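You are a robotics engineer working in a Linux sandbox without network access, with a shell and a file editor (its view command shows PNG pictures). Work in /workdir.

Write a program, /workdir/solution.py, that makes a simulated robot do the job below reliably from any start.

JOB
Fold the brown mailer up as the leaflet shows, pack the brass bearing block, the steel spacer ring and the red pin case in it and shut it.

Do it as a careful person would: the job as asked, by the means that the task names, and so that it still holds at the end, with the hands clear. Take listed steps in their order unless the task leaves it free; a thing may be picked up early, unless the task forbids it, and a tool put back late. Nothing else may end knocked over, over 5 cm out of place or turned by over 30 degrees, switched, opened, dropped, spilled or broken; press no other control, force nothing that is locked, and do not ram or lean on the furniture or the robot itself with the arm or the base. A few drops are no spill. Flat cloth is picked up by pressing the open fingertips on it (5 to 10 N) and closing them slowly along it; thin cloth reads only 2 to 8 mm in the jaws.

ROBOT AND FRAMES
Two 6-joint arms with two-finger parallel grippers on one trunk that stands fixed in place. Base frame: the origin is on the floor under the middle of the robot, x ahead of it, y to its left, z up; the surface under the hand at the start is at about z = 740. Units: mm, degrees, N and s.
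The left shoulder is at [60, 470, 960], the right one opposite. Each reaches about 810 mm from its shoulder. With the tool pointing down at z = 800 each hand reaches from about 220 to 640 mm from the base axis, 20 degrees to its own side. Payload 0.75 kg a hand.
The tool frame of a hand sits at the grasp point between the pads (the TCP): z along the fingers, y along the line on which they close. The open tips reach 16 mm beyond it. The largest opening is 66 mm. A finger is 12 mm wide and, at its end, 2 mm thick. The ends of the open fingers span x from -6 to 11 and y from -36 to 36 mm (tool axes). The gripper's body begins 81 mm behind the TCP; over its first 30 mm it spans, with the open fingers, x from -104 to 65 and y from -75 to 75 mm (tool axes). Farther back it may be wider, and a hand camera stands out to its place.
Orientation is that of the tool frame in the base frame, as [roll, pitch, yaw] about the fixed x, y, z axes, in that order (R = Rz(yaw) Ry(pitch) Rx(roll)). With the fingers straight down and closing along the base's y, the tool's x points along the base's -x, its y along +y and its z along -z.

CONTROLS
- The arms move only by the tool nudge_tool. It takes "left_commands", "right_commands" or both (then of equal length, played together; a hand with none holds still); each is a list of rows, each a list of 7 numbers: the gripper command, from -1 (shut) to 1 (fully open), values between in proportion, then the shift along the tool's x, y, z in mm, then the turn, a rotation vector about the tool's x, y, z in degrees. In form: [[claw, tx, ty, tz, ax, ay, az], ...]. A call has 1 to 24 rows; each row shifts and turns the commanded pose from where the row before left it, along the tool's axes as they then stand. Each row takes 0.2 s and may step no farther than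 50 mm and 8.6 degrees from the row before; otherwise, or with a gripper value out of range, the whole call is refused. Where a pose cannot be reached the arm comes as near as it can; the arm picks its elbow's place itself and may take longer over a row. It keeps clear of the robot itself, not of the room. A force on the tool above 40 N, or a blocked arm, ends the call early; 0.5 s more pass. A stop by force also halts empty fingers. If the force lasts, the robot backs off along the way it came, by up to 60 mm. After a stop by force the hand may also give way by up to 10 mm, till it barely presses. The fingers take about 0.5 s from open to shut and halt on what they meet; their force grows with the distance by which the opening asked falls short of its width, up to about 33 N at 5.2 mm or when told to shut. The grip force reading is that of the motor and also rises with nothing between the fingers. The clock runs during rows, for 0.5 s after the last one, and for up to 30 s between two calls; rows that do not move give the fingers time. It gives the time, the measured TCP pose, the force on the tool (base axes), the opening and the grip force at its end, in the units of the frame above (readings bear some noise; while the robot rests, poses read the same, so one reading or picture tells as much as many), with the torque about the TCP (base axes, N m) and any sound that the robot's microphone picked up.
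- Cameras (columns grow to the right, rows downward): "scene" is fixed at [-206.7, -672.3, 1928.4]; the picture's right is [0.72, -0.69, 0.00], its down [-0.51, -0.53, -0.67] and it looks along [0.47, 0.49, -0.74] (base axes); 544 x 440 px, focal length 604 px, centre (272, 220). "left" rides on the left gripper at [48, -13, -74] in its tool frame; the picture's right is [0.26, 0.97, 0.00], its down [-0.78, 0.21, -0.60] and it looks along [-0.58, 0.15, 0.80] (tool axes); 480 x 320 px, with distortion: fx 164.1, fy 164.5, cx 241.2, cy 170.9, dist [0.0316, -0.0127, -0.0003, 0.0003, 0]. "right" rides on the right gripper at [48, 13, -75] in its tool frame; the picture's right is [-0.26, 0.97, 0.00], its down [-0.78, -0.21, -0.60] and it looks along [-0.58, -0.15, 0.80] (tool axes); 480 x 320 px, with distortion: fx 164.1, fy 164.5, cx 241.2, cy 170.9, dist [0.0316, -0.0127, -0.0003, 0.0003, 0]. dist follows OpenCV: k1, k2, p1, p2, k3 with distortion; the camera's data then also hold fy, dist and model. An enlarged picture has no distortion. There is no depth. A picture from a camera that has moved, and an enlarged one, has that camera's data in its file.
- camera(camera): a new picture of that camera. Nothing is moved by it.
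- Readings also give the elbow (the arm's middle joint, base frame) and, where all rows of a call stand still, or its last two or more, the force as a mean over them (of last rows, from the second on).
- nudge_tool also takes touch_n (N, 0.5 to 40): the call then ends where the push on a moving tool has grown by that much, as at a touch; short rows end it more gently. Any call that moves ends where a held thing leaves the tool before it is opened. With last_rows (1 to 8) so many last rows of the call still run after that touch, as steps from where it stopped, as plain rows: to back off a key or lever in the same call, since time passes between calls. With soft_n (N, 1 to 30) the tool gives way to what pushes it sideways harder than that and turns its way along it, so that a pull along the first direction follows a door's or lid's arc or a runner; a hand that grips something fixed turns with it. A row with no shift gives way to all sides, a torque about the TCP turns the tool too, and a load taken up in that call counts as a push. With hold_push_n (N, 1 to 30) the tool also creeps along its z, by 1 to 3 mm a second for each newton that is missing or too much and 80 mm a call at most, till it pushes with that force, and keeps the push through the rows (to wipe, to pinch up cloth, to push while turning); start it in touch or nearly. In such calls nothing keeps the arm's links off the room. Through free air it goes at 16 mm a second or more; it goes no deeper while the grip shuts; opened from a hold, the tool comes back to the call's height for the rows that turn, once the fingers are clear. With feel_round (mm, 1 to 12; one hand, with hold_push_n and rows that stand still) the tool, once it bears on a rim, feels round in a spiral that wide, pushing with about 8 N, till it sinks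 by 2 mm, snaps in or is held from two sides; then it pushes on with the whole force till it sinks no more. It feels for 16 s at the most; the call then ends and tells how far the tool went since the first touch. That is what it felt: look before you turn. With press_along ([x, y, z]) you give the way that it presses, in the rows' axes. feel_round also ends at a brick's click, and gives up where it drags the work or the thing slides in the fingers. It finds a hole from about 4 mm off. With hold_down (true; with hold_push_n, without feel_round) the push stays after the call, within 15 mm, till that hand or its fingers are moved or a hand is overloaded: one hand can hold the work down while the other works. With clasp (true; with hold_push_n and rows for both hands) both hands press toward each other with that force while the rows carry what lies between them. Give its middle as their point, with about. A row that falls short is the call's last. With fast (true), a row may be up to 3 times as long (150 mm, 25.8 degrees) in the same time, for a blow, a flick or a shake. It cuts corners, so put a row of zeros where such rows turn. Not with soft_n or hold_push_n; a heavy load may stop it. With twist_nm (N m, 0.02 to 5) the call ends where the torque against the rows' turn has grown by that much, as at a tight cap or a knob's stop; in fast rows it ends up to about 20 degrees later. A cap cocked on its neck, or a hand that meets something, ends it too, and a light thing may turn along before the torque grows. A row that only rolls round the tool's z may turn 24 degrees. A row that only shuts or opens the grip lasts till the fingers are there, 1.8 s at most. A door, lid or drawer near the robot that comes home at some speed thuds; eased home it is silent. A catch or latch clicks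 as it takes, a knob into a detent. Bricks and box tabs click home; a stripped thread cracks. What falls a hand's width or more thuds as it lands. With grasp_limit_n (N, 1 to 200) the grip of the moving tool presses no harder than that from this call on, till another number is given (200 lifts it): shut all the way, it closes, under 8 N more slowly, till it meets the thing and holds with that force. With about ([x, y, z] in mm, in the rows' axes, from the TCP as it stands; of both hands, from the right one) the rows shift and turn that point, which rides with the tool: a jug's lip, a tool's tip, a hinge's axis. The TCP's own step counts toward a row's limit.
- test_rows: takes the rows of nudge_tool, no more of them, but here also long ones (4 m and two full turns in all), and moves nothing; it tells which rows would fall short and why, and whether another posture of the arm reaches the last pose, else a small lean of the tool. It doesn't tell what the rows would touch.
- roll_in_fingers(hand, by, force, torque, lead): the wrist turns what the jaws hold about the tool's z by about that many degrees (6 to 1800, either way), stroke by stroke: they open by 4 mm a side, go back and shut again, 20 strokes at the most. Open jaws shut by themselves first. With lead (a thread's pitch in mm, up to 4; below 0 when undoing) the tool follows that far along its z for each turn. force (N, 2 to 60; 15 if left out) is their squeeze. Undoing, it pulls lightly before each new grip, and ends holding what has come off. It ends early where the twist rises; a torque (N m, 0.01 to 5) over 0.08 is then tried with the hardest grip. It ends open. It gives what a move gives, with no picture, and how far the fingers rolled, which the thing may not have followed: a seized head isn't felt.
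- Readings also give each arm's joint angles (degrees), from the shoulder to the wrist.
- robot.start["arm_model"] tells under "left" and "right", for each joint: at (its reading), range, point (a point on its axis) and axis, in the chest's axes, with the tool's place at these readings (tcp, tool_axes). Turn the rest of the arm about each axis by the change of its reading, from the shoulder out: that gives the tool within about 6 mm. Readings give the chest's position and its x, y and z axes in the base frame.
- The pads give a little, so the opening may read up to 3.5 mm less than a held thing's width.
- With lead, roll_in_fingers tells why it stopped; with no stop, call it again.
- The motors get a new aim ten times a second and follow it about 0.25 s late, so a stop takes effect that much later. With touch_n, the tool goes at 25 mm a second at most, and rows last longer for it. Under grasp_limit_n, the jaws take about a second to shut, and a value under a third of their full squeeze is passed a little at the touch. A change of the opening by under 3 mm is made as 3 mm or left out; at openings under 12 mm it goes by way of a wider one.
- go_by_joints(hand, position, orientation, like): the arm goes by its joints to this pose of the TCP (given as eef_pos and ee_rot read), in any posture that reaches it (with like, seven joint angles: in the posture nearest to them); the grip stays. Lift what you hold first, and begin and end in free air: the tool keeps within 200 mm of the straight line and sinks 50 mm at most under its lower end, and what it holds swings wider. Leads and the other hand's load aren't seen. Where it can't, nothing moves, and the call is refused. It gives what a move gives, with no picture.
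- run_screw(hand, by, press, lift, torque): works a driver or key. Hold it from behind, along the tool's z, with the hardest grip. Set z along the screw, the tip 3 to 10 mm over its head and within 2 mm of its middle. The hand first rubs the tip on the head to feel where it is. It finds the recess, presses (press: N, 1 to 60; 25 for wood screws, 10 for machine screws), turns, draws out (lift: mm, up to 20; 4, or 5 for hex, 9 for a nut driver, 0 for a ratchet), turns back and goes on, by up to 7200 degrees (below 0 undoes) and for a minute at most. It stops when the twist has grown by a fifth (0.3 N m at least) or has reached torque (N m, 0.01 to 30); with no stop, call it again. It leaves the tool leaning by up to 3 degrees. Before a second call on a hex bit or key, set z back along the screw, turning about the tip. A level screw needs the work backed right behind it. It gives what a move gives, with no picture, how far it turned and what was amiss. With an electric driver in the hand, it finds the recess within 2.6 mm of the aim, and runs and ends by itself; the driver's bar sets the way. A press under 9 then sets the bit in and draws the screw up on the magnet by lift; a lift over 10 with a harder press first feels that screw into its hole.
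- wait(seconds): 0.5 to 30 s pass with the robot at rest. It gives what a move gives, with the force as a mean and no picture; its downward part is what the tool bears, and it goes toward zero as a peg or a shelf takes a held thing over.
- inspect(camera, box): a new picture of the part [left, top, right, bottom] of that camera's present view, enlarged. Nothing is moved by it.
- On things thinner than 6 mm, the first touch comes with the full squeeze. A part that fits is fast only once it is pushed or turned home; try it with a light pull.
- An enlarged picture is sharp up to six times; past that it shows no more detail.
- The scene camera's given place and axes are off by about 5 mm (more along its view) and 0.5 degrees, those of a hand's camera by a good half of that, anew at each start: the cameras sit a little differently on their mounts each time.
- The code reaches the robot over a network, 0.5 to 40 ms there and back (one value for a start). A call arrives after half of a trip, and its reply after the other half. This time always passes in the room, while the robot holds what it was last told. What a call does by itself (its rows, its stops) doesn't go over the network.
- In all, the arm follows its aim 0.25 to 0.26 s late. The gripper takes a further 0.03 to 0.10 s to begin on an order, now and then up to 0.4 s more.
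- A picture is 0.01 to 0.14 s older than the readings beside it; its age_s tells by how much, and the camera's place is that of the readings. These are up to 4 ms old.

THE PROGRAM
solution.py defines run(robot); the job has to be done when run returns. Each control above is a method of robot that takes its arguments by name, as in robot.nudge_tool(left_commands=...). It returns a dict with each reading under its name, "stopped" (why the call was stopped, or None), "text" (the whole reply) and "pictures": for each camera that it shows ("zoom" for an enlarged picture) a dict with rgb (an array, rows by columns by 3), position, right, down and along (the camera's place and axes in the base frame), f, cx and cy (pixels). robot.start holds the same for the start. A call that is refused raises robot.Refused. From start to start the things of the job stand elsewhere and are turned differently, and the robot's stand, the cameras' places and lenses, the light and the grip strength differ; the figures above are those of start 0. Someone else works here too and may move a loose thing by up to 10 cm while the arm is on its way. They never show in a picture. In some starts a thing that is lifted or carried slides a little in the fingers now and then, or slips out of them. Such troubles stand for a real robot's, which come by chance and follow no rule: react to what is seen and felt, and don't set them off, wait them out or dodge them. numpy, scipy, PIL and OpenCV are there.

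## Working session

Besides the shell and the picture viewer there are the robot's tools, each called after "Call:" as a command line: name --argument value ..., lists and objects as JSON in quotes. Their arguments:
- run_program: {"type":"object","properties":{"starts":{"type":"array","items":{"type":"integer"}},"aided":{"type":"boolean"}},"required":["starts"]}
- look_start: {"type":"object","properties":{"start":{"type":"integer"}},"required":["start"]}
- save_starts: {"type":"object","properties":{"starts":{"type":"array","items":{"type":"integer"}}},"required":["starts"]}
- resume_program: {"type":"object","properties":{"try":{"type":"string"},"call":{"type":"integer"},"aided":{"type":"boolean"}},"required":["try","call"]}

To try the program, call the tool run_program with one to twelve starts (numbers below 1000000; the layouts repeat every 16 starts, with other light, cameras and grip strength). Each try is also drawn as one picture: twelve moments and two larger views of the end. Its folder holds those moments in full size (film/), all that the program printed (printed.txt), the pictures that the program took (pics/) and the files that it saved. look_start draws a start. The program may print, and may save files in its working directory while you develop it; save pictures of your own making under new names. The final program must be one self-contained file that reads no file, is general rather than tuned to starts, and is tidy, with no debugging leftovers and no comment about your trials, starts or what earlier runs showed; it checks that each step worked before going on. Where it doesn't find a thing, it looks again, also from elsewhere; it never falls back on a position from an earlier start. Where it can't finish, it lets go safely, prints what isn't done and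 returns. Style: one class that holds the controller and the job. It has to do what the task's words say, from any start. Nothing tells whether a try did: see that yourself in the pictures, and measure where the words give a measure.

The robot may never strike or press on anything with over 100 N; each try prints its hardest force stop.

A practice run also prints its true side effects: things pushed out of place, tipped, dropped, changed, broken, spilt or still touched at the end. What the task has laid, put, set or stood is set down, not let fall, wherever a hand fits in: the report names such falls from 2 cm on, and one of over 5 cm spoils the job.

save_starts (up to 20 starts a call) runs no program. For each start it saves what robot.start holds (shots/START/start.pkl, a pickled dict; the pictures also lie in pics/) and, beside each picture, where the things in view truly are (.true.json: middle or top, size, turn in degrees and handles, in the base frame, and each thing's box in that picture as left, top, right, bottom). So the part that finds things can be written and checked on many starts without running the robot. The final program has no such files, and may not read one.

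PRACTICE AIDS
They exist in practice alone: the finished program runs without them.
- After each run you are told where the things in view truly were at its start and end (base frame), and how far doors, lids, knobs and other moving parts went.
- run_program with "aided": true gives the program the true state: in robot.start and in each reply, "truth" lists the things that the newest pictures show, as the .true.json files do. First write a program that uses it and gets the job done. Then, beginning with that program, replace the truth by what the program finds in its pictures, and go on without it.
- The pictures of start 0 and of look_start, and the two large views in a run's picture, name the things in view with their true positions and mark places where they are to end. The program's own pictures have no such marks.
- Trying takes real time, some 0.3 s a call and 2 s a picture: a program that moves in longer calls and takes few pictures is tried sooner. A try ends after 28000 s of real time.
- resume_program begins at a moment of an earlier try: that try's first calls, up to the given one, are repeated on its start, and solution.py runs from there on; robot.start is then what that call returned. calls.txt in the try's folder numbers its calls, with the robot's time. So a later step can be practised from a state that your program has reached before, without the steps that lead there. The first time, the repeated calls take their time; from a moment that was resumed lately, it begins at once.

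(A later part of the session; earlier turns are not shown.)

```bash
cd /workdir; cat src/a_head.py src/b_arm.py
```

```text
"""Fold a roll-end mailer, pack three parts in it and shut it, with two soft arms."""
import re

import cv2
import numpy as np
from scipy.ndimage import map_coordinates
from scipy.optimize import least_squares
from scipy.spatial.transform import Rotation

TABLE = 740.0
CARD = 2.9
HANDS = ("left", "right")
SIDE = {"left": 1, "right": -1}
OTHER = {"left": "right", "right": "left"}
X, Y, Z = np.eye(3)

RING, BLOCK, CASE = "steel spacer ring", "brass bearing block", "red pin case"
ITEMS = {RING: (50, 50, 16), BLOCK: (70, 34, 16), CASE: (92, 18, 18)}
LEAN = 16  # of the hand, away from the lid, when it packs an item
HOVER = 55  # height from which a hand looks at an item

# Arm. Poses are those of the middle of the shut fingertips, which lies at TIP in the tool frame.
TIP = np.array([2.5, 0.0, 16.0])
JOINTS = [0, 1, 3, 4, 5, 6]
STIFFNESS = np.array([60, 200, 220, 30, 50, 10])  # N m per radian
SAG = np.array([0, 0.16, 0.21, 0.58, 0.41, 0.3]) / 100  # degrees per mm of the hand's lever
ELBOW_SAG = 0.19 / 100
FRICTION = np.array([0.29, 0.37, 0.25, 0.25, 0.2, 0.38])  # degrees
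LOAD_FRICTION = np.array([0, 0.37, 0.51, 0.17, 0, 0])  # share of the sag
# Outline (x, |y|) of the open fingertips for the finger far from and near to the hand's camera.
FINGER_ENDS = ([(-9.0, 37.7), (-2.7, 33.3), (7.6, 33.3), (5.7, 41.5)],
               [(-9.0, 35.5), (-2.5, 33.2), (7.8, 33.7), (5.0, 41.5)])


def make_panels():
    """The blank in the mailer's frame (x to the lid, y to the left): parent, hinge point, axis, outline."""
    def strip(x0, x1, y0, y1):
        return [(x0, y0), (x1, y0), (x1, y1), (x0, y1)]

    ear = [(69.5, 105), (69.5, 164), (73, 167.3), (122, 167.3), (135, 142), (137, 105)]
    wing = [(142, 97.3), (144, 112), (152, 127), (168, 144), (196, 161), (240, 161), (262, 97.3)]
    tuck = [(268.8, 92.5), (318, 92.5), (331, 87), (336, 74)]
    panels = {"floor": (None, None, None, strip(-66.5, 66.5, -108.3, 108.3)),
              "front": ("floor", -66.5 * X, Y, strip(-139.8, -66.5, -105.5, 105.5)),
              "back": ("floor", 66.5 * X, -Y, strip(66.5, 139.8, -105.5, 105.5)),
              "lid": ("back", 139.8 * X, -Y, strip(139.8, 268.8, -97.5, 97.5)),
              "tuck": ("lid", 268.8 * X, -Y, tuck + [(x, -y) for x, y in tuck[::-1]])}
    for hand, s in SIDE.items():
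        for name, parent, hinge, outline in (
                ("front ear", "front", 104.8, [(-x, y) for x, y in ear]),
                ("back ear", "back", 104.8, ear),
                ("wing", "lid", 97.3, wing),
                ("outer", "floor", 108.3, strip(-68, 68, 108.3, 181.3)),
                ("top", hand + " outer", 181.3, strip(-64, 64, 181.3, 188.1)),
                ("inner", hand + " top", 188.1, [(-64, 188.1), (64, 188.1), (61, 260), (-61, 260)])):
            panels[f"{hand} {name}"] = (parent, s * hinge * Y, s * X, [(x, s * y) for x, y in outline])
    return panels


PANELS = make_panels()
HINGES = list(PANELS)[1:]


def sin(degrees):
    return np.sin(np.radians(degrees))


def cos(degrees):
    return np.cos(np.radians(degrees))


def unit(v):
    return np.asarray(v, float) / np.linalg.norm(v, axis=-1, keepdims=True)


def way(azimuth, elevation, side=1):
    """A direction, with the azimuth counted from x toward one side."""
    return np.array([cos(elevation) * cos(azimuth), side * cos(elevation) * sin(azimuth), sin(elevation)])


def frame(rotation=np.eye(3), origin=(0, 0, 0)):
    pose = np.eye(4)
    pose[:3, :3], pose[:3, 3] = rotation, origin
    return pose


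def rotation(vector):
    """Matrix of a rotation vector in degrees."""
    return cv2.Rodrigues(np.radians(np.asarray(vector, float)))[0]


def rotation_vector(matrix):
    return Rotation.from_matrix(matrix[:3, :3]).as_rotvec(degrees=True)


def turn(axis, degrees, point=np.zeros(3)):
    """The motion that turns about an axis through a point."""
    matrix = rotation(np.multiply(axis, degrees))
    return frame(matrix, point - matrix @ point)


def nudge(six):
    return frame(rotation(six[3:]), six[:3])


def carry(pose, points):
    return np.asarray(points, float) @ pose[:3, :3].T + pose[:3, 3]


def blend(a, b, share):
    return frame(a[:3, :3] @ rotation(share * rotation_vector(a[:3, :3].T @ b[:3, :3])),
                 a[:3, 3] + share * (b[:3, 3] - a[:3, 3]))


def folded(panel, *angles):
    """The motion that a panel of the flat blank undergoes when the hinges up to it are bent by these angles."""
    if not angles:
        return np.eye(4)
    parent, point, axis, _ = PANELS[panel]
    return folded(parent, *angles[:-1]) @ turn(axis, angles[-1], point + CARD / 2 * Z)


def along_outline(corners, spacing, closed=True):
    """Points spread along a polygon in the plane z = 0, and its direction at each."""
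    corners = np.c_[np.array(corners, float), np.zeros(len(corners))]
    points, ways = [], []
    for a, b in list(zip(corners, np.roll(corners, -1, 0)))[:None if closed else -1]:
        count = max(1, round(np.linalg.norm(b - a) / spacing))
        points += [a + (b - a) * k / count for k in range(count)]
        ways += [unit(b - a)] * count
    return np.array(points), np.array(ways)


class Trouble(Exception):
    """A step did not work."""


class Packer:
    def __init__(self, robot):
        self.robot = robot
        self.now = robot.start
        chest = frame(np.array(self.now["chest axes"]).T, self.now["chest position"])
        self.arm = {}
        for hand in HANDS:
            model = self.now["arm_model"][hand]
            tool = frame(Rotation.from_matrix(np.array(model["tool_axes"]).T).as_matrix(), model["tcp"])
            self.arm[hand] = {"zero": np.array(model["at"])[JOINTS], "range": np.array(model["range"])[JOINTS],
                              "points": carry(chest, np.array(model["point"])[JOINTS]), "tool": chest @ tool,
                              "axes": unit(np.array(model["axis"])[JOINTS]) @ chest[:3, :3].T}
        self.offset = {hand: np.zeros(6) for hand in HANDS}  # true less read joint angles
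        self.tip = {hand: TIP.copy() for hand in HANDS}
        self.mount = {camera: np.zeros(6) for camera in HANDS + ("scene",)}  # errors of the cameras' places
        self.overview = robot.start["pictures"]["scene"]
        self.clicks = 0
        self.items = {}  # x, y and yaw of each
        self.cast = {}  # the table's hue in each camera
        self.grip = {hand: self.now[hand + "_grip_width"] for hand in HANDS}
        self.goal, self.aim, self.sent, self.play, self.trim, self.push, self.strain = ({} for _ in range(7))
        for hand in HANDS:
            self.accept(hand)
        self.shape = dict.fromkeys(["x", "y", "yaw"] + HINGES, 0.0)
        rims = [along_outline(panel[3], 6) for panel in PANELS.values()]
        self.rim = np.vstack([points for points, _ in rims])
        self.rim_way = np.vstack([ways for _, ways in rims])
        self.rim_panel = np.concatenate([np.full(len(points), k) for k, (points, _) in enumerate(rims)])

    # ------------------------------------------------------------------ arms

    def chain(self, hand, angles):
        """The tool's frame and the joints' axes and points at these joint angles."""
        arm, pose, axes, points = self.arm[hand], np.eye(4), [], []
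        for axis, point, angle in zip(arm["axes"], arm["points"], angles - arm["zero"]):
            axes.append(pose[:3, :3] @ axis)
            points.append(carry(pose, point))
            pose = pose @ turn(axis, angle, point)
        return pose @ arm["tool"], np.array(axes), np.array(points)

    def solve(self, hand, pose, angles):
        """True joint angles near the given ones that put the fingertips at a pose, and the miss in mm."""
        for _ in range(40):
            tool, axes, points = self.chain(hand, angles)
            tip = carry(tool, self.tip[hand])
            miss = np.r_[pose[:3, 3] - tip, 3 * rotation_vector(pose[:3, :3] @ tool[:3, :3].T)]
            if np.linalg.norm(miss) < 0.05:
                break
            slopes = np.r_[np.radians(np.cross(axes, tip - points)).T, 3 * axes.T]
            step = np.linalg.solve(slopes.T @ slopes + 0.01 * np.eye(6), slopes.T @ miss)
            angles = np.clip(angles + step * min(1, 15 / np.abs(step).max()), *self.arm[hand]["range"].T)
        return angles, np.linalg.norm(miss)

    def read_angles(self, hand):
        return np.array(self.now[hand + "_joint angles"])[JOINTS]

    def where(self, hand):
        """The fingertips' measured pose."""
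        return self.chain(hand, self.read_angles(hand) + self.offset[hand])[0] @ frame(origin=self.tip[hand])

    def accept(self, hand):
        """Take the pose where the hand has come to rest as its command."""
        self.goal[hand] = self.read_angles(hand) + self.offset[hand]
        self.aim[hand] = self.where(hand)
        self.sent[hand] = self.chain(hand, self.read_angles(hand))[0]
        self.play[hand], self.trim[hand], self.strain[hand] = np.zeros((3, 6))
        self.push[hand] = np.zeros(3)

    def command(self, hand, angles, push=np.zeros(3)):
        """Joint angles to ask for, so that the soft arm reaches these and exerts a force there."""
        tool, axes, points = self.chain(hand, angles)
        strain = np.degrees(np.cross(axes, carry(tool, self.tip[hand]) - points) @ push / 1000 / STIFFNESS)
        step = angles + strain - self.goal[hand] - self.strain[hand]
        self.goal[hand], self.strain[hand], self.push[hand] = angles, strain, push
        self.play[hand] = np.clip(self.play[hand] + step / 0.25, -1, 1)
        self.trim[hand] *= np.exp(-np.abs(step) / 12)
        sag = SAG * (axes * np.cross(Z, carry(tool, -110 * Z) - points)).sum(1)
        sag[1] += ELBOW_SAG * axes[1] @ np.cross(Z, points[2] - points[1])
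        drag = (FRICTION + LOAD_FRICTION * np.abs(sag)) * self.play[hand]
        return angles + strain - self.offset[hand] - sag + drag + self.trim[hand]

    def call(self, control, **arguments):
        reply = getattr(self.robot, control)(**arguments)
        if "left_eef_pos" in reply:
            self.now = reply
        self.clicks += str(reply.get("heard")).count("click")
        return reply

    def posture(self, hand, pose):
        """The joint angles with the least twisted wrist that give a pose."""
        heading = np.degrees(np.arctan2(abs(pose[1, 3] - self.arm[hand]["points"][0, 1]), pose[0, 3]))
        found = [self.solve(hand, pose, np.array([heading, 20, 100, twist, 55, roll]))
                 for twist in (0, 70) for roll in (-110, 0, 110)]
        found = [angles for angles, miss in found if miss < 1]
        if not found:
            raise Trouble(f"the {hand} arm does not reach {pose[:3, 3].round()}")
        return min(found, key=lambda q: abs(q[3]) + 0.3 * abs(q[5]) + 500 * (q[4] < 0))

    def travel(self, poses, grips=None, **options):
        """Go straight through free air, turning the hands the way round that their joints allow."""
        paths = {}
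        for hand, pose in poses.items():
            start, end = self.goal[hand], self.posture(hand, pose)
            paths[hand] = [frame(self.chain(hand, start + share * (end - start))[0][:3, :3], blend(self.aim[hand], pose, share)[:3, 3])
                           for share in (1 / 3, 2 / 3)] + [pose]
        self.move(paths, grips, mm=42, degrees=7.8, **options)

    def swing(self, hand, pose):
        """Go through free air by the joints."""
        angles = self.posture(hand, pose)
        asked = self.command(hand, angles)
        self.aim[hand], self.sent[hand] = pose, self.chain(hand, asked)[0]
        reply = self.call("go_by_joints", hand=hand, position=self.sent[hand][:3, 3].tolist(),
                          orientation=Rotation.from_matrix(self.sent[hand][:3, :3]).as_euler("xyz", True).tolist(),
                          like=np.insert(asked, 2, 0).tolist())
        if reply["stopped"]:
            self.accept(hand)
            raise Trouble(f"the {hand} arm was stopped: {reply['stopped']}")

    def move(self, paths, grips=None, pushes=None, mm=32, degrees=6.5, rest=0, **options):
        """Lead the fingertips straight through poses, given by hand, at so many mm and degrees a row.

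        grips gives the opening in mm (one, or one for each pose), pushes the force at each pose
        (mailer's axes, else none), and rest a number of still rows at the end.
        """
        grips = grips or {}
        self.grip.update({hand: grip for hand, grip in grips.items() if np.isscalar(grip)})
        paths = {hand: np.reshape(path, (-1, 4, 4)) for hand, path in ({hand: self.aim[hand] for hand in grips} | paths).items()}
        legs = max(map(len, paths.values()))
        loads = {hand: np.c_[np.broadcast_to((pushes or {}).get(hand, 0), (legs, 3)) @ self.box[:3, :3].T,
                             np.broadcast_to(grips.get(hand, self.grip[hand]), legs)] for hand in paths}
        steps = [{hand: (self.aim[hand], np.r_[self.push[hand], self.grip[hand]]) for hand in paths}]
        for leg in range(legs):
            ends = {hand: (*steps[-1][hand], path[min(leg, len(path) - 1)], loads[hand][leg]) for hand, path in paths.items()}
            count = 1 + int(max(max(np.linalg.norm((b - a)[:3, 3]) / mm, np.linalg.norm((g - f)[:3]) / 4,
                                    np.linalg.norm(rotation_vector(a[:3, :3].T @ b[:3, :3])) / degrees)
                                for a, f, b, g in ends.values()) - 1e-6)
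            steps += [{hand: (blend(a, b, share), f + share * (g - f)) for hand, (a, f, b, g) in ends.items()}
                      for share in np.linspace(0, 1, count + 1)[1:]]
        steps, stumbles = steps[1:] + steps[-1:] * rest, 0
        while steps:
            rows, owners = {hand: [] for hand in paths}, []
            for k, step in enumerate(steps):
                if len(owners) > 21:
                    break
                for hand, part in self.rows_for(step).items():
                    rows[hand] += part
                owners += [k] * len(part)
            for first in range(0, len(owners), 24):
                reply = self.call("nudge_tool", **{h + "_commands": rows[h][first:first + 24] for h in rows}, **options)
                stop = reply["stopped"] or next((reply[key] for key in reply if "out of reach" in key), None)
                if stop:
                    break
            if stop:
                for hand in rows:
                    self.accept(hand)
                row, stumbles = re.search(r"row (\d+)", stop), stumbles + 1
                if stumbles > 2 or not row or not re.search("held thing|take that pose", stop):
                    raise Trouble(f"a move was stopped: {stop}")
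            steps = steps[owners[first + int(row[1]) - 1] if stop else owners[-1] + 1:]

    def rows_for(self, step):
        """The rows that bring each hand to a pose, with a force and an opening."""
        targets, rows = {}, {hand: [] for hand in step}
        for hand, (self.aim[hand], (*push, self.grip[hand])) in step.items():
            angles, miss = self.solve(hand, self.aim[hand], self.goal[hand])
            self.note_miss(hand, miss)
            targets[hand] = self.chain(hand, self.command(hand, angles, np.array(push)))[0]
        shifts = [np.linalg.inv(self.sent[hand]) @ targets[hand] for hand in step]
        parts = 1 + int(max(max(np.linalg.norm(s[:3, 3]) / 49, np.linalg.norm(rotation_vector(s)) / 8.5) for s in shifts))
        for hand, target in targets.items():
            for part in range(parts, 0, -1):
                pose = blend(self.sent[hand], target, 1 / part)
                shift = np.linalg.inv(self.sent[hand]) @ pose
                self.sent[hand] = pose
                claw = float(np.clip(self.grip[hand] / 33 - 1, -1, 1))
                rows[hand].append([claw, *shift[:3, 3].tolist(), *rotation_vector(shift).tolist()])
        return rows

    def note_miss(self, hand, miss):
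        pass

    def settle(self, *hands, within=1.0):
        """In free air, work off what the hands still lag behind their aims."""
        for _ in range(3):
            late = [h for h in hands if np.linalg.norm((self.where(h) - self.aim[h])[:3, 3]) > within]
            if not late:
                return
            for hand in late:
                lag = self.goal[hand] - self.offset[hand] - self.read_angles(hand)
                lag[np.abs(lag) < 0.07] = 0
                self.trim[hand] += np.where(lag * self.play[hand] > 0, np.clip(lag, -1.5, 1.5), 0.4 * lag)
                self.play[hand] = np.where(lag != 0, np.sign(lag), self.play[hand])
            self.move({hand: self.aim[hand] for hand in late})

    def shifted(self, hand, way):
        """The hand's aim, shifted along the mailer's axes."""
        return frame(origin=self.box[:3, :3] @ np.asarray(way, float)) @ self.aim[hand]

    def pose(self, hand, point, azimuth, elevation, roll, within=None):
        """A fingertip pose in the mailer's frame (or within another), with y counted toward the hand's own side.

        Azimuth and elevation point from the fingertips to the wrist. At roll 0 the hand's camera is
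        underneath, at 90 it is on the side toward which the azimuth grows.
        """
        s = SIDE[hand]
        z = -way(azimuth, elevation, s)
        x = cos(roll) * way(azimuth, elevation - 90, s) + sin(roll) * way(azimuth + 90, 0, s)
        return (self.box if within is None else within) @ frame(np.c_[x, np.cross(z, x), z], np.multiply(point, (1, s, 1)))

    @property
    def box(self):
        return self.base_of(self.shape)

    @staticmethod
    def base_of(shape):
        return frame(rotation(shape["yaw"] * Z), (shape["x"], shape["y"], TABLE))
```

```bash
cd /workdir; cat src/c_see.py
```

```text
    # ---------------------------------------------------------------- vision

    def view(self, camera, zoom_on=None, half=300):
        """Take a picture, free of distortion; of the scene, enlarged round a point if one is given."""
        if zoom_on is None:
            shot = self.call("camera", camera=camera)["pictures"][camera]
        else:
            whole = self.overview
            ray = np.asarray(zoom_on) - whole["position"]
            scale = whole["f"] / (ray @ whole["along"])
            middle = np.array([whole["cx"] + scale * ray @ whole["right"], whole["cy"] + scale * ray @ whole["down"]])
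            size = np.array(whole["rgb"].shape[1::-1], float)
            span = size / 2 * min(1, 2 * half * scale / size[1])
            middle = np.clip(middle, span, size - span)
            shot = self.call("inspect", camera=camera, box=[*(middle - span), *(middle + span)])["pictures"]["zoom"]
        return self.develop(camera, shot)

    def develop(self, camera, shot):
        """Work out a picture's warmth (0 on the table, 1 on the card) and which pixels show which."""
        lens = np.array([[shot["f"], 0, shot["cx"] - 0.5], [0, shot.get("fy") or shot["f"], shot["cy"] - 0.5], [0, 0, 1]])
        rgb = np.asarray(shot["rgb"], np.uint8)
        if shot.get("dist") is not None:
            rgb = cv2.undistort(rgb, lens, np.array(shot["dist"], float))
        light = np.log(cv2.GaussianBlur(rgb.astype(np.float32), (0, 0), 0.7) + 6)
        hue, lit = light[..., 0] - light[..., 2], light.max(2) > np.log(40)
        bluish = hue[lit & (hue < self.cast.get(camera, -0.3) + 0.17)]
        if bluish.size > 0.05 * hue.size or camera not in self.cast:
            self.cast[camera] = float(np.median(bluish)) if bluish.size else -0.35
        warmth = (hue - self.cast[camera]) / 0.8
        card = lit & (warmth > 0.77) & (warmth < 1.45)
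        table = lit & (warmth < 0.22)
        return {"camera": camera, "rgb": rgb, "lens": lens, "light": light, "warmth": warmth, "card": card, "table": table,
                "vote": card.astype(np.float32) - table,
                "given": frame(np.array([shot["right"], shot["down"], shot["along"]]).T, shot["position"]),
                "angles": self.read_angles(camera) if camera in HANDS else None}

    def eye(self, view, offset=None, mount=None):
        """The true place of a picture's camera."""
        camera = view["camera"]
        pose = view["given"] @ nudge(self.mount[camera] if mount is None else mount)
        if camera in HANDS:
            true = view["angles"] + (self.offset[camera] if offset is None else offset)
            pose = self.chain(camera, true)[0] @ np.linalg.inv(self.chain(camera, view["angles"])[0]) @ pose
        return pose

    @staticmethod
    def project(view, eye, points):
        """Pixels and depths of points."""
        local = (points - eye[:3, 3]) @ eye[:3, :3] @ view["lens"].T
        return local[..., :2] / np.maximum(local[..., 2:], 1), local[..., 2]

    def panel_frames(self, shape):
        frames = {"floor": self.base_of(shape) @ frame(origin=CARD / 2 * Z)}
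        for name in HINGES:
            parent, point, axis, _ = PANELS[name]
            frames[name] = frames[parent] @ turn(axis, shape[name], point)
        return frames

    def edges(self, shape):
        """The rims of both faces of all panels, and the rims' directions, in the base frame."""
        frames = np.array(list(self.panel_frames(shape).values()))[self.rim_panel, :3]
        middle = np.einsum("nij,nj->ni", frames[..., :3], self.rim) + frames[..., 3]
        face = frames[..., 2] * (CARD / 2 - 0.2)
        return np.stack([middle + face, middle - face]), np.einsum("nij,nj->ni", frames[..., :3], self.rim_way)

    def silhouette(self, view, eye, rims):
        pixels, depth = self.project(view, eye, rims)
        mask = np.zeros(view["vote"].shape, np.uint8)
        pixels = np.round(pixels * 8).astype(np.int32)
        for k in range(len(PANELS)):
            seen = pixels[(depth > 20) & (self.rim_panel == k)]
            if len(seen) > 2:
                cv2.fillConvexPoly(mask, cv2.convexHull(seen), 1, cv2.LINE_8, 3)
        return mask

    def overlap(self, views, eyes, shape):
        """How well the mailer's silhouettes cover the card's colour and spare the table's."""
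        rims = self.edges(shape)[0]
        return sum(float(view["vote"].ravel() @ self.silhouette(view, eye, rims).ravel()) for view, eye in zip(views, eyes))

    @staticmethod
    def climb(score, x, steps, rounds=4):
        """Raise a score by steps along each coordinate, halving them from round to round."""
        x, best = np.array(x, float), score(x)
        for level in range(rounds):
            for _ in range(8):
                before = best
                for k in np.flatnonzero(steps):
                    for sign in (1, -1):
                        trial = x.copy()
                        trial[k] += sign * steps[k] / 2 ** level
                        value = score(trial)
                        if value > best:
                            x, best = trial, value
                            break
                if best == before:
                    break
        return x

    @staticmethod
    def find_steps(image, pixels, normals, width, inner, outer):
        """Where the image falls, from over inner to under outer, along normals near the pixels."""
        taps = np.arange(-width - 3, width + 3.01, 0.5)
        spots = pixels[:, None] + normals[:, None] * taps[:, None]
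        values = map_coordinates(image, [spots[..., 1], spots[..., 0]], order=1, cval=np.nan)
        fall = np.nan_to_num(values[:, 4:-8] - values[:, 8:-4])
        fall *= (values[:, :-12] > inner) & (values[:, 12:] < outer)
        peak, rows = np.clip(fall.argmax(1), 1, fall.shape[1] - 2), np.arange(len(pixels))
        a, b, c = fall[rows, peak - 1], fall[rows, peak], fall[rows, peak + 1]
        shift = taps[6 + peak] + np.clip(0.25 * (a - c) / np.minimum(a - 2 * b + c, -1e-6), -0.3, 0.3) * (a * c > 0)
        return (b > 0.2) & (b >= np.maximum(a, c)), pixels + normals * shift[:, None]

    def match(self, view, eye, shape, width):
        """Pair points of the mailer's silhouette with the card's edges in a picture."""
        rims, ways = self.edges(shape)
        mask = self.silhouette(view, eye, rims)
        pixels, depth = self.project(view, eye, rims)
        tangent = self.project(view, eye, rims[0] + ways)[0] - pixels[0]
        normals = unit(tangent[:, ::-1] * (1, -1) + 1e-9)
        inside = [map_coordinates(mask, (pixels.mean(0) + reach * normals).T[::-1], order=0, cval=2)
                  for sign in (1, -1) for reach in [sign * (2 + np.abs(((pixels[0] - pixels[1]) * normals).sum(1, keepdims=True)) / 2)]]
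        index = np.flatnonzero((inside[0] + inside[1] == 1) & (depth.min(0) > 30))
        normals = normals[index] * np.where(inside[0][index], -1, 1)[:, None]
        face = (((pixels[1] - pixels[0])[index] * normals).sum(1) > 0).astype(int)
        found, spots = self.find_steps(view["warmth"], pixels[face, index], normals, width, 0.72, 0.3)
        return face[found], index[found], spots[found], normals[found]

    def refine(self, views, build, x, mean, spread, widths):
        """Fit the numbers x, from which build makes the cameras' places and the mailer's shape, to the edges.

        Gives the numbers, their standard deviations and the count of edge points that fit.
        """
        for width in widths:
            eyes, shape = build(x)
            pairs = [self.match(view, eye, shape, width) for view, eye in zip(views, eyes)]

            def misses(x):
                eyes, shape = build(x)
                rims = self.edges(shape)[0]
                return np.concatenate([((self.project(view, eye, rims[face, index])[0] - spots) * normals).sum(1)
                                       for view, eye, (face, index, spots, normals) in zip(views, eyes, pairs)])

            for _ in range(3):
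                miss = misses(x)
                slopes = np.array([misses(x + step) - miss for step in np.eye(len(x)) * 0.02]).T / 0.02
                weight = 0.5 / (1 + (miss / (width / 3.5)) ** 2) ** 2
                normal = slopes.T * weight @ slopes + np.diag(spread ** -2.0)
                x = x - np.linalg.solve(normal, slopes.T @ (weight * miss) + (x - mean) / spread ** 2)
        return x, np.sqrt(np.diag(np.linalg.inv(normal))), int((np.abs(miss) < 1).sum())

    def search_blank(self, view):
        """Where the flat blank lies in a picture of the whole table."""
        cell, reach = 4, 360
        grid = np.stack(np.meshgrid(np.arange(-300, 1200, cell), np.arange(-900, 900, cell), indexing="ij"), -1)
        pixels = self.project(view, self.eye(view), np.dstack([grid, np.full(grid.shape[:2], TABLE)]))[0]
        plan = cv2.remap(view["vote"], pixels.astype(np.float32), None, cv2.INTER_LINEAR)
        best = (0, None)
        for yaw in range(-180, 180, 4):
            stencil = np.zeros((2 * reach // cell,) * 2, np.uint8)
            for *_, outline in PANELS.values():
                corners = (np.array(outline) @ rotation(yaw * Z)[:2, :2].T + reach) / cell
                cv2.fillConvexPoly(stencil, np.round(corners[:, ::-1] * 8).astype(np.int32), 1, cv2.LINE_8, 3)
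            _, score, _, (j, i) = cv2.minMaxLoc(cv2.matchTemplate(plan, stencil.astype(np.float32), cv2.TM_CCORR))
            if score > max(best[0], 0.4 * stencil.sum()):
                best = (score, dict(zip(("x", "y", "yaw"), [*(grid[i, j] + float(reach)), float(yaw)])))
        return best[1]

    def fit_mailer(self, views, **spreads):
        """Update the mailer's place and the named hinges from pictures; gives their standard deviations."""
        spreads = {"x": 12, "y": 12, "yaw": 4} | spreads
        names, eyes = list(spreads), [self.eye(view) for view in views]
        mean, spread = np.array([self.shape[name] for name in names], float), np.array(list(spreads.values()), float)

        def build(x):
            return eyes, self.shape | dict(zip(names, x))

        x = self.climb(lambda x: self.overlap(views, *build(x)) - 8 * (((x - mean) / spread) ** 2).sum(),
                       mean, np.where(spread > 3, spread, 0), 3)
        x, doubt, count = self.refine(views, build, x, mean, spread, (7, 4, 2.5))
        if count < 40:
            raise Trouble("the mailer is not to be seen")
        self.shape.update(zip(names, x.tolist()))
        return dict(zip(names, doubt))

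    def calibrate(self, views):
        """Find the joints' offsets and the cameras' errors from pictures of the flat blank."""
        def build(x, views=views):
            offset, mount = dict(zip(HANDS, x[3:15].reshape(2, 6))), dict(zip(self.mount, x[15:].reshape(3, 6)))
            return ([self.eye(view, offset.get(view["camera"]), mount[view["camera"]]) for view in views],
                    self.shape | dict(zip(("x", "y", "yaw"), x)))

        spread = np.array([50, 50, 10] + [1, 0.5, 0.5, 2.5, 2, 4] * 2 + [4, 4, 4, 0.4, 0.4, 0.4] * 2 + [5, 5, 9, 0.5, 0.5, 0.5])
        mean = np.r_[self.shape["x"], self.shape["y"], self.shape["yaw"], np.zeros(30)]
        x = mean
        for k, hand in enumerate(HANDS):
            own, steps = [view for view in views if view["camera"] == hand], np.zeros(33)
            steps[3 + 6 * k:9 + 6 * k], steps[15 + 6 * k:18 + 6 * k] = (1, 0, 0.5, 3, 2, 4), 5
            x = self.climb(lambda x: self.overlap(own, *build(x, own)) - 50 * (((x - mean) / spread) ** 2).sum(), x, steps, 2)
        x, _, count = self.refine(views, build, x, mean, spread, (14, 9, 5, 3, 2))
        if count < 60 * len(views):
            raise Trouble("the blank's outline does not fit the pictures")
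        self.offset, self.mount = dict(zip(HANDS, x[3:15].reshape(2, 6))), dict(zip(self.mount, x[15:].reshape(3, 6)))
        self.shape.update(zip(("x", "y", "yaw"), x.tolist()))
        for hand in HANDS:
            self.tip[hand] = TIP + self.find_fingertips([view for view in views if view["camera"] == hand])
            self.goal[hand] = self.read_angles(hand) + self.offset[hand]
            self.aim[hand] = self.where(hand)

    def find_fingertips(self, views):
        """How far the open fingertips lie off their nominal place, as their hand's camera sees them."""
        view, hand = views[0], views[0]["camera"]
        dark = -np.max([view["light"].max(2) for view in views], 0)
        eye = np.linalg.inv(self.chain(hand, view["angles"] + self.offset[hand])[0]) @ self.eye(view)
        points, outward = [], []
        for sign, outline in zip((SIDE[hand], -SIDE[hand]), FINGER_ENDS):
            rim, ways = along_outline(outline, 1, closed=False)
            points.append(rim * (1, sign, 1) + TIP[2] * Z)
            outward.append(np.cross(ways, Z) * (1, sign, 1))
        points, outward, shift = np.vstack(points), np.vstack(outward), self.mount[hand][:3] @ eye[:3, :3].T / 2
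        for width in (12, 7, 4, 2):
            pixels = self.project(view, eye, points + shift)[0]
            tangent = self.project(view, eye, points + shift + np.cross(Z, outward))[0] - pixels
            normals = unit(tangent[:, ::-1] * (1, -1))
            normals *= np.sign((normals * (self.project(view, eye, points + shift + outward)[0] - pixels)).sum(1))[:, None]
            found, spots = self.find_steps(dark, pixels, normals, width, -np.log(60), -np.log(60))
            shift = least_squares(lambda s: np.r_[((self.project(view, eye, points + s)[0] - spots) * normals).sum(1)[found], s / 2],
                                  shift, loss="soft_l1", f_scale=0.5).x
        return shift
```

```bash
cd /workdir; cat src/d_job.py
```

```text
    # ------------------------------------------------------- basic handlings

    def standby(self, hand):
        """The pose, beside and above the mailer, from which a hand's camera looks at it."""
        centre = frame(origin=(np.clip(self.shape["x"], 310, 430), self.shape["y"], TABLE))
        return self.pose(hand, (20, 280, 200), 90, 60, 0, centre)

    def reach(self, poses, grip):
        """Go to poses by way of the standby places, where the hands have room to turn."""
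        places = {hand: self.standby(hand)[:3, 3] for hand in poses}
        self.move({hand: frame(self.aim[hand][:3, :3], place) for hand, place in places.items()}, mm=42)
        self.travel({hand: frame(poses[hand][:3, :3], place) for hand, place in places.items()}, dict.fromkeys(poses, grip))
        self.move(poses, mm=42)

    def retire(self, *hands):
        self.reach({hand: self.standby(hand) for hand in hands}, 66)

    def look(self, **spreads):
        """Stand back and measure the mailer's place and the named hinges."""
        self.retire(*HANDS)
        return self.glance(*HANDS, **spreads)

    def glance(self, *hands, **spreads):
        """Measure the mailer from where the hands are."""
        return self.fit_mailer([self.view("scene", carry(self.box, (60, 0, 30)))] + [self.view(hand) for hand in hands], **spreads)

    def survey(self):
        """Find the flat blank, and use it to gauge the arms and the cameras."""
        for hand in HANDS:
            self.swing(hand, self.pose(hand, (320, 480, 1020), 90, 90, 90, np.eye(4)))
        found = self.search_blank(self.view("scene"))
        if not found:
            raise Trouble("the blank is not to be seen")
        self.shape.update(found)
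        views = [self.view("scene", carry(self.box, (80, 0, 0)), 310)]
        self.fit_mailer(views)
        centre = frame(origin=(max(self.shape["x"], 290), self.shape["y"], TABLE))
        for stance in (((70, 210, 170), 90, 81, 90), ((160, 150, 120), 60, 39, 110), ((30, 210, 110), 90, 39, 90),
                       ((90, 170, 130), 90, 57, 0), ((70, 150, 140), 153, 64, -106)):
            self.move({hand: self.pose(hand, *stance, centre) for hand in HANDS}, rest=1)
            views += [self.view(hand) for hand in HANDS]
        self.calibrate(views)

    def resting(self, hand, pose, height):
        """A pose shifted up or down till the fingertips' lowest corner is at a height over the table."""
        half = self.grip[hand] / 2 + 1.5
        lowest = carry(pose, [(x, y, 0) for x in (-5, 5) for y in (-half, half)])[:, 2].min()
        return frame(origin=(TABLE + height - lowest) * Z) @ pose

    def lower_tip(self, hand, *stance):
        """The pose with the lower of the open fingers' tips at a point."""
        pose = self.pose(hand, *stance)
        return pose @ frame(origin=34 * np.sign(pose[2, 1]) * Y)

    def hold(self, hand, x, y, elevation, roll, press=12, above=70):
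        """Press the mailer down with the shut fingertips, from the hand's own side."""
        self.grip[hand] = 0
        pose = self.pose(hand, (x, y, 0), 90, elevation, roll)
        self.reach({hand: self.resting(hand, pose, CARD + above)}, 0)
        self.move({hand: self.resting(hand, pose, CARD + 8)})
        self.move({hand: self.resting(hand, pose, CARD - 0.5)}, mm=5)
        for _ in range(4):
            spot = frame(origin=(self.where(hand) - self.aim[hand])[2, 3] * Z) @ self.aim[hand]
            self.move({hand: spot}, pushes={hand: -press * Z})
            if (spot - self.where(hand))[2, 3] < 0.15 * press:
                break

    def pry(self, hand, hinge, azimuth, radius, angle, force, roll, above=60):
        """Break the crease of a flap that lies flat: press a pad on its edge and lift it by friction."""
        def at(reach, angle, height=0):
            return self.lower_tip(hand, hinge + reach * way(azimuth, angle) + height * Z, azimuth, 78, roll)

        def inward(angle):
            return -way(azimuth, angle, SIDE[hand])

        def press(path, forces, mm):
            against = [bearing - 0.7 * np.multiply(force, (1, 1, 0)) for force in forces]
            self.move({hand: path, holder: self.aim[holder]}, pushes={hand: forces, holder: against}, mm=mm)

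        holder = OTHER[hand]
        bearing = self.push[holder][2] * Z
        self.reach({hand: at(radius + 16, 0, above)}, 66)
        self.move({hand: at(radius + 13, 0, 7)})
        self.settle(hand, within=2)
        press([at(radius + 13, 0, -1), at(radius - 2, 0, -1), at(radius - 2, 0)],
              [-3 * Z, -2 * Z + 4 * inward(0), -Z + force * inward(0)], 3.5)
        self.show('edge', *HANDS)
        angles = np.linspace(0, angle, 6)[1:]
        press([at(radius - 2, a) for a in angles], [1.5 * Z + force * inward(a) for a in angles], 4)
        self.show('pried', *HANDS)
        press([at(radius, angle), at(radius + 20, angle - 4)], np.zeros((2, 3)), 32)

    def let_go(self, *hands, height=60):
        self.move({hand: [self.aim[hand], self.shifted(hand, height * Z)] for hand in hands})

    def withdraw(self, hand, distance):
        """Ease off, and draw a hand back along its fingers."""
        self.move({hand: [self.aim[hand], self.shifted(hand, 6 * Z), self.shifted(hand, 6 * Z) @ frame(origin=-distance * Z)]})

    def slide(self, x, y, yaw):
        """Slide the flat blank to a place, caged by shut fingertips in the notches between back ears and wings."""
        def poses(along, across, height):
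            return {hand: self.resting(hand, self.pose(hand, (along, across, 0), 80, 73, 10), height) for hand in HANDS}

        self.grip = dict.fromkeys(HANDS, 0)
        self.travel(poses(148, 138, 60))
        self.move(poses(148, 138, 8))
        self.settle(*HANDS, within=1.5)
        self.move(poses(148, 138, -1), mm=4)
        self.move(poses(142.5, 113, -1), mm=5)
        self.show('in', *HANDS)
        start = dict(self.shape)
        for share in np.linspace(0, 1, 5)[1:]:
            self.shape.update(x=start["x"] + min(1, 2 * share) * (x - start["x"]), y=start["y"] + share * (y - start["y"]),
                              yaw=start["yaw"] + share * (yaw - start["yaw"]))
            self.move(poses(142.5, 113, -1), mm=10, degrees=3)
        self.move({hand: [poses(145, 125, 4)[hand], poses(146, 132, 60)[hand]] for hand in HANDS})

    # ------------------------------------------------------------------- job

    def raise_back(self):
        """Lift the back wall by the left wing, take hold of the lid and bend the wall right over, so that it stays up."""
        def arc(angle):
            return self.box @ folded("back", angle)

        def under(y, z, elevation, angle=0):
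            return arc(angle) @ np.linalg.inv(self.box) @ self.lower_tip("left", (218, y, z), 90, elevation, -90)

        def pinch(angle, y=80):
            return self.pose("left", (214, y, CARD / 2), 80, 0, -90, arc(angle))

        self.hold("right", 215, 5, 60, 90)
        self.pry("left", np.array([218, 97.3, 0]), 90, 63.7, 33, 7.5, 90)
        self.let_go(*HANDS, height=40)
        self.hold("right", -12, 94, 44, 90, above=30)
        self.travel({"left": under(185, 90, 50)})
        self.move({"left": under(185, 40, 38)})
        self.glance("left", **{"left wing": 8})
        self.move({"left": [under(172, 6, 38), under(155, 4.5, 38), under(124, 4.5, 38)]}, mm=8)
        self.move({"left": [under(120, -1, 34, 8), under(105, -1, 25, 16), under(90, -1, 15, 28)]}, mm=12)
        self.show('28', *HANDS)
        self.move({"left": [under(80, -1, 8, 40)] + [pinch(angle) for angle in (65, 85, 103)]})
        self.move({}, {"left": 0}, rest=5, grasp_limit_n=15)
        self.show('pinch', *HANDS)
        self.move({"left": [pinch(90), pinch(76)]})
        self.withdraw("right", 130)
        self.shape.update(x=470, y=15, yaw=6)
        self.move({"left": pinch(76)}, mm=16)
        self.shape.update(x=470)
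        self.move({"left": [pinch(angle) for angle in (85, 100, 115, 130, 147)]})
        self.show('147', 'left')
        self.call("wait", seconds=7)
        self.move({"left": [pinch(angle) for angle in (130, 115, 100, 82)]})
        self.move({}, {"left": 50}, rest=2, grasp_limit_n=200)
        self.move({"left": pinch(82, 200)})
        self.shape.update(back=80, x=460, y=5, yaw=0)

    def raise_front(self):
        """Lift the front wall by its edge and bend it right over the floor, so that it stays nearly upright."""
        def at(x, z, elevation):
            return self.lower_tip("left", (x, 30, z), 180, elevation, -90)

        def on_arc(angle, radius, elevation):
            x, _, z = carry(folded("front", angle), (-66.5 - radius, 0, -2))
            return at(x, z, elevation)

        self.hold("right", -8, 38, 65, 0, press=16, above=90)
        self.glance("left")
        self.pry("left", np.array([-66.5, 15, 0]), 180, 73.3, 36, 10, -90, above=110)
        self.move({"left": at(-148, 30, 53)})
        self.let_go("right", height=40)
        self.hold("right", 28, 94, 44, 90, above=40)
        self.glance("left", front=8)
        if self.shape["front"] < 5:
            raise Trouble("the front wall did not come up")
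        self.move({"left": [at(-146, 4.5, 52), at(-122, 4.5, 48)]}, mm=8)
        self.show('scoop', *HANDS)
        sweep = ((25, 54, 47), (50, 54, 50), (80, 54, 55), (110, 54, 58), (130, 54, 62), (150, 54, 62))
        self.move({"left": [on_arc(*step) for step in sweep]}, mm=9, pushes={"left": [1.5 * way(0, 90 - step[0]) for step in sweep]})
        self.show('148', *HANDS)
        self.call("wait", seconds=14)
        self.move({"left": [on_arc(120, 54, 60), on_arc(90, 54, 55), on_arc(62, 58, 55), on_arc(55, 130, 70)]}, mm=16)
        self.withdraw("right", 130)
        self.shape["front"] = 80

    def on_front(self, hand, angle, radius=54):
        """The pose in which a hand pinches the front wall from above, with the wall at an angle."""
        return self.pose(hand, (-66.5 - radius, 52, CARD / 2), 152, 0, 90, self.box @ folded("front", angle))

    def clamp_front(self, hand, angle=85, **place):
        """Pinch the front wall, draw the mailer to a place, and bear down on it to steady it for the other hand."""
        self.reach({hand: self.on_front(hand, self.shape["front"], 150)}, 40)
        self.move({hand: self.on_front(hand, self.shape["front"])}, mm=20)
        self.move({}, {hand: 0}, rest=4, grasp_limit_n=20)
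        self.shape.update(place)
        self.move({hand: self.on_front(hand, angle)}, mm=12, degrees=3)
        self.move({hand: self.aim[hand]}, pushes={hand: -9 * Z})
        self.shape["front"] = angle
        self.show('clamp', hand)

    def on_lid(self, hand, angle, y=80):
        """The pose in which a hand pinches the lid across its wing, with the back wall at an angle."""
        return self.pose(hand, (214, y, CARD / 2), 80, 0, -90, self.box @ folded("back", angle))

    def clamp_lid(self, hand):
        """Pinch the lid and bear down on it, to steady the mailer and its back wall."""
        self.reach({hand: self.on_lid(hand, self.shape["back"], 200)}, 50)
        self.move({hand: self.on_lid(hand, self.shape["back"])}, mm=24)
        self.move({}, {hand: 0}, rest=5, grasp_limit_n=15)
        angles = np.linspace(self.shape["back"], 91, 4)
        self.move({hand: [self.on_lid(hand, angle) for angle in angles]}, pushes={hand: [-6 * way(0, angle) for angle in angles]}, mm=10)
        self.show('lid', hand)

    def release(self, hand, opening, *path):
        """Open a hand before it eases off, and take it away."""
        bearing = self.push[hand] @ self.box[:3, :3]
        self.move({hand: [self.aim[hand]] * 3 + list(path)}, {hand: opening}, pushes={hand: [bearing] * 2 + [0 * Z] * (1 + len(path))})

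    def unclamp_lid(self, hand):
        self.release(hand, 50, self.on_lid(hand, 87, 200))

    def unclamp(self, hand):
        self.release(hand, 32, self.shifted(hand, (-12, 0, 90)))

    def fold_ear(self, hand, end):
        """Bend an ear right round into the box and keep it there, so that it stays nearly square."""
        e = {"front": -1, "back": 1}[end]

        def on_arc(angle, radius=44, rise=0):
            point = carry(folded(f"left {end} ear", self.shape[end] + 3, angle), (79 * e, 104.8 + radius, -5)) + rise * Z
            share = np.clip(angle / 143, 0, 1)
            return self.pose(hand, point, 90 - e * (18 - 30 * share), 44, 35 * share - 132)

        self.reach({hand: on_arc(-10, 120, 60)}, 0)
        self.move({hand: [on_arc(-15, 85), on_arc(-22, 48)]})
        self.move({hand: [on_arc(angle) for angle in (10, 40, 70, 100, 125, 141 - 5 * e)]}, mm=12)
        self.show(end + ' ear', hand)
        self.call("wait", seconds=6)
        self.move({hand: [on_arc(120), on_arc(85), on_arc(55, 60), on_arc(25, 110, 50)]})
        self.shape[f"{hand} {end} ear"] = 78

    def side_pose(self, hand, y, z, elevation, finger, x=-10):
        """A pose for work on a side wall, leaning away from the lid, with the outer (1) or inner (-1) fingertip at a point."""
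        lean = turn(Y, -20 * min(1, elevation / 90), np.array([x, 0, z]))
        pose = self.pose(hand, (x, y, z), 90, elevation, 90, self.box @ lean)
        return pose @ frame(origin=finger * np.sign(pose[:3, 1] @ self.box[:3, :3] @ way(270, 90 - elevation, SIDE[hand])) * Y)

    def raise_side(self, hand):
        """Lift a side flap by its end and stand it up against the ears."""
        def on_arc(angle, radius):
            return self.side_pose(hand, *carry(folded("left outer", angle), (0, 108.3 + radius, -1))[1:], 38, 34)

        self.pry(hand, np.array([-20, 108.3, 0]), 90, 151, 36, 5, 90)
        self.move({hand: [self.side_pose(hand, 290, 70, 55, 34), self.side_pose(hand, 285, 30, 38, 34)]})
        self.glance(hand, **{hand + " outer": 8, hand + " top": 4})
        self.move({hand: [self.side_pose(hand, y, z, 38, 34) for y, z in ((272, 6), (255, 4.5), (226, 4.5))]}, mm=10)
        self.show('scoop', hand)
        self.move({hand: [on_arc(angle, 118) for angle in (20, 40, 60, 80, 100)]}, mm=16)
        self.show('up', hand)
        self.call("wait", seconds=3)
        self.move({hand: [on_arc(75, 118), on_arc(50, 120), on_arc(30, 130), on_arc(25, 195)]})
        self.shape[hand + " outer"] = 48

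    def bend_side(self, hand):
        """Push the side flap up again and bend its inner wall level across the ears."""
        def on_inner(outer, fold, radius, elevation, off=2):
            point = carry(folded("left inner", outer, min(fold, 90), max(fold - 90, 0)), (0, 188.1 + radius, -off))
            return self.side_pose(hand, *point[1:], elevation, -34)

        outer, fold = self.shape[hand + " outer"], self.shape[hand + " top"] + self.shape[hand + " inner"]
        self.move({hand: [on_inner(outer, fold, 110, 50, 25), on_inner(outer, fold, 35, 50, 22)]}, {hand: 66})
        self.move({hand: [on_inner((outer + 92) / 2, fold, 30, 52), on_inner(92, fold + 10, 26, 60),
                          on_inner(92, 50, 23, 72), on_inner(92, 80, 22, 84)]}, mm=14)
        self.shape.update({hand + " outer": 90, hand + " top": 42, hand + " inner": 38, hand + " front ear": 90, hand + " back ear": 90})
        self.peek('scene'); self.show('flat', hand)

    def close_side(self, hand):
        """Roll the inner wall down with one finger while the other backs the outer wall, and work its tabs into their slots.

        With the double wall squeezed, tilting the hand inward draws the inner wall down.
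        """
        roll = ((83, 70, 84, 50), (84, 60, 84, 42), (85, 48, 86, 35), (87, 36, 93, 31), (93, 27, 101, 27))
        clicks = self.clicks
        self.move({hand: [self.side_pose(hand, y, z, elevation, -opening / 2) for y, z, elevation, opening in roll]},
                  {hand: [step[3] for step in roll]}, mm=5, grasp_limit_n=200)
        self.peek('scene'); self.show('rolled', hand)
        self.move({hand: self.side_pose(hand, 108, 27, 102, 0)}, {hand: 0}, mm=2, rest=4)
        self.peek('scene'); self.show('squeezed', hand)
        for _ in range(4):
            if self.clicks > clicks:
                break
            self.move({hand: self.side_pose(hand, 104, 27, 86, 0)}, degrees=3)
            self.peek('scene'); self.show('back', hand)
            self.move({hand: [self.side_pose(hand, 107, 27, 99, 0), self.side_pose(hand, 113, 27, 108, 0)]},
                      pushes={hand: -5 * Z}, degrees=2)
            self.peek('scene'); self.show('sheared', hand)
        if self.clicks == clicks:
            raise Trouble(f"the {hand} tabs did not click home")
        self.move({}, {hand: 45}, rest=1)
        self.move({hand: [self.side_pose(hand, 105, 40, 92, 0), self.side_pose(hand, 105, 110, 88, 0)]})
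        self.shape.update({f"{hand} {name}": 90 for name in ("outer", "top", "inner", "front ear", "back ear")}, front=88, back=90)

    def clamp_side(self, hand):
        """Pinch a finished side wall and bear down on it."""
        self.reach({hand: self.side_pose(hand, 105, 110, 88, 0)}, 45)
        self.move({hand: self.side_pose(hand, 105, 40, 90, 0)})
        self.move({}, {hand: 0}, rest=3, grasp_limit_n=200)
        self.move({hand: self.where(hand)}, pushes={hand: -10 * Z})

    def seat_sides(self):
        """Press both side walls down, so that their tabs go all the way in."""
        def poses(y, z):
            return {hand: self.pose(hand, (-10, y, z), 90, 35, 90) for hand in HANDS}

        self.reach(poses(100, 105), 0)
        self.move(poses(100, 79), mm=8)
        self.move(poses(100, 75), pushes=dict.fromkeys(HANDS, -13 * Z), rest=2)
        self.peek('scene'); self.show('seat', *HANDS)
        self.move({hand: [poses(100, 78)[hand], poses(110, 115)[hand]] for hand in HANDS})
```

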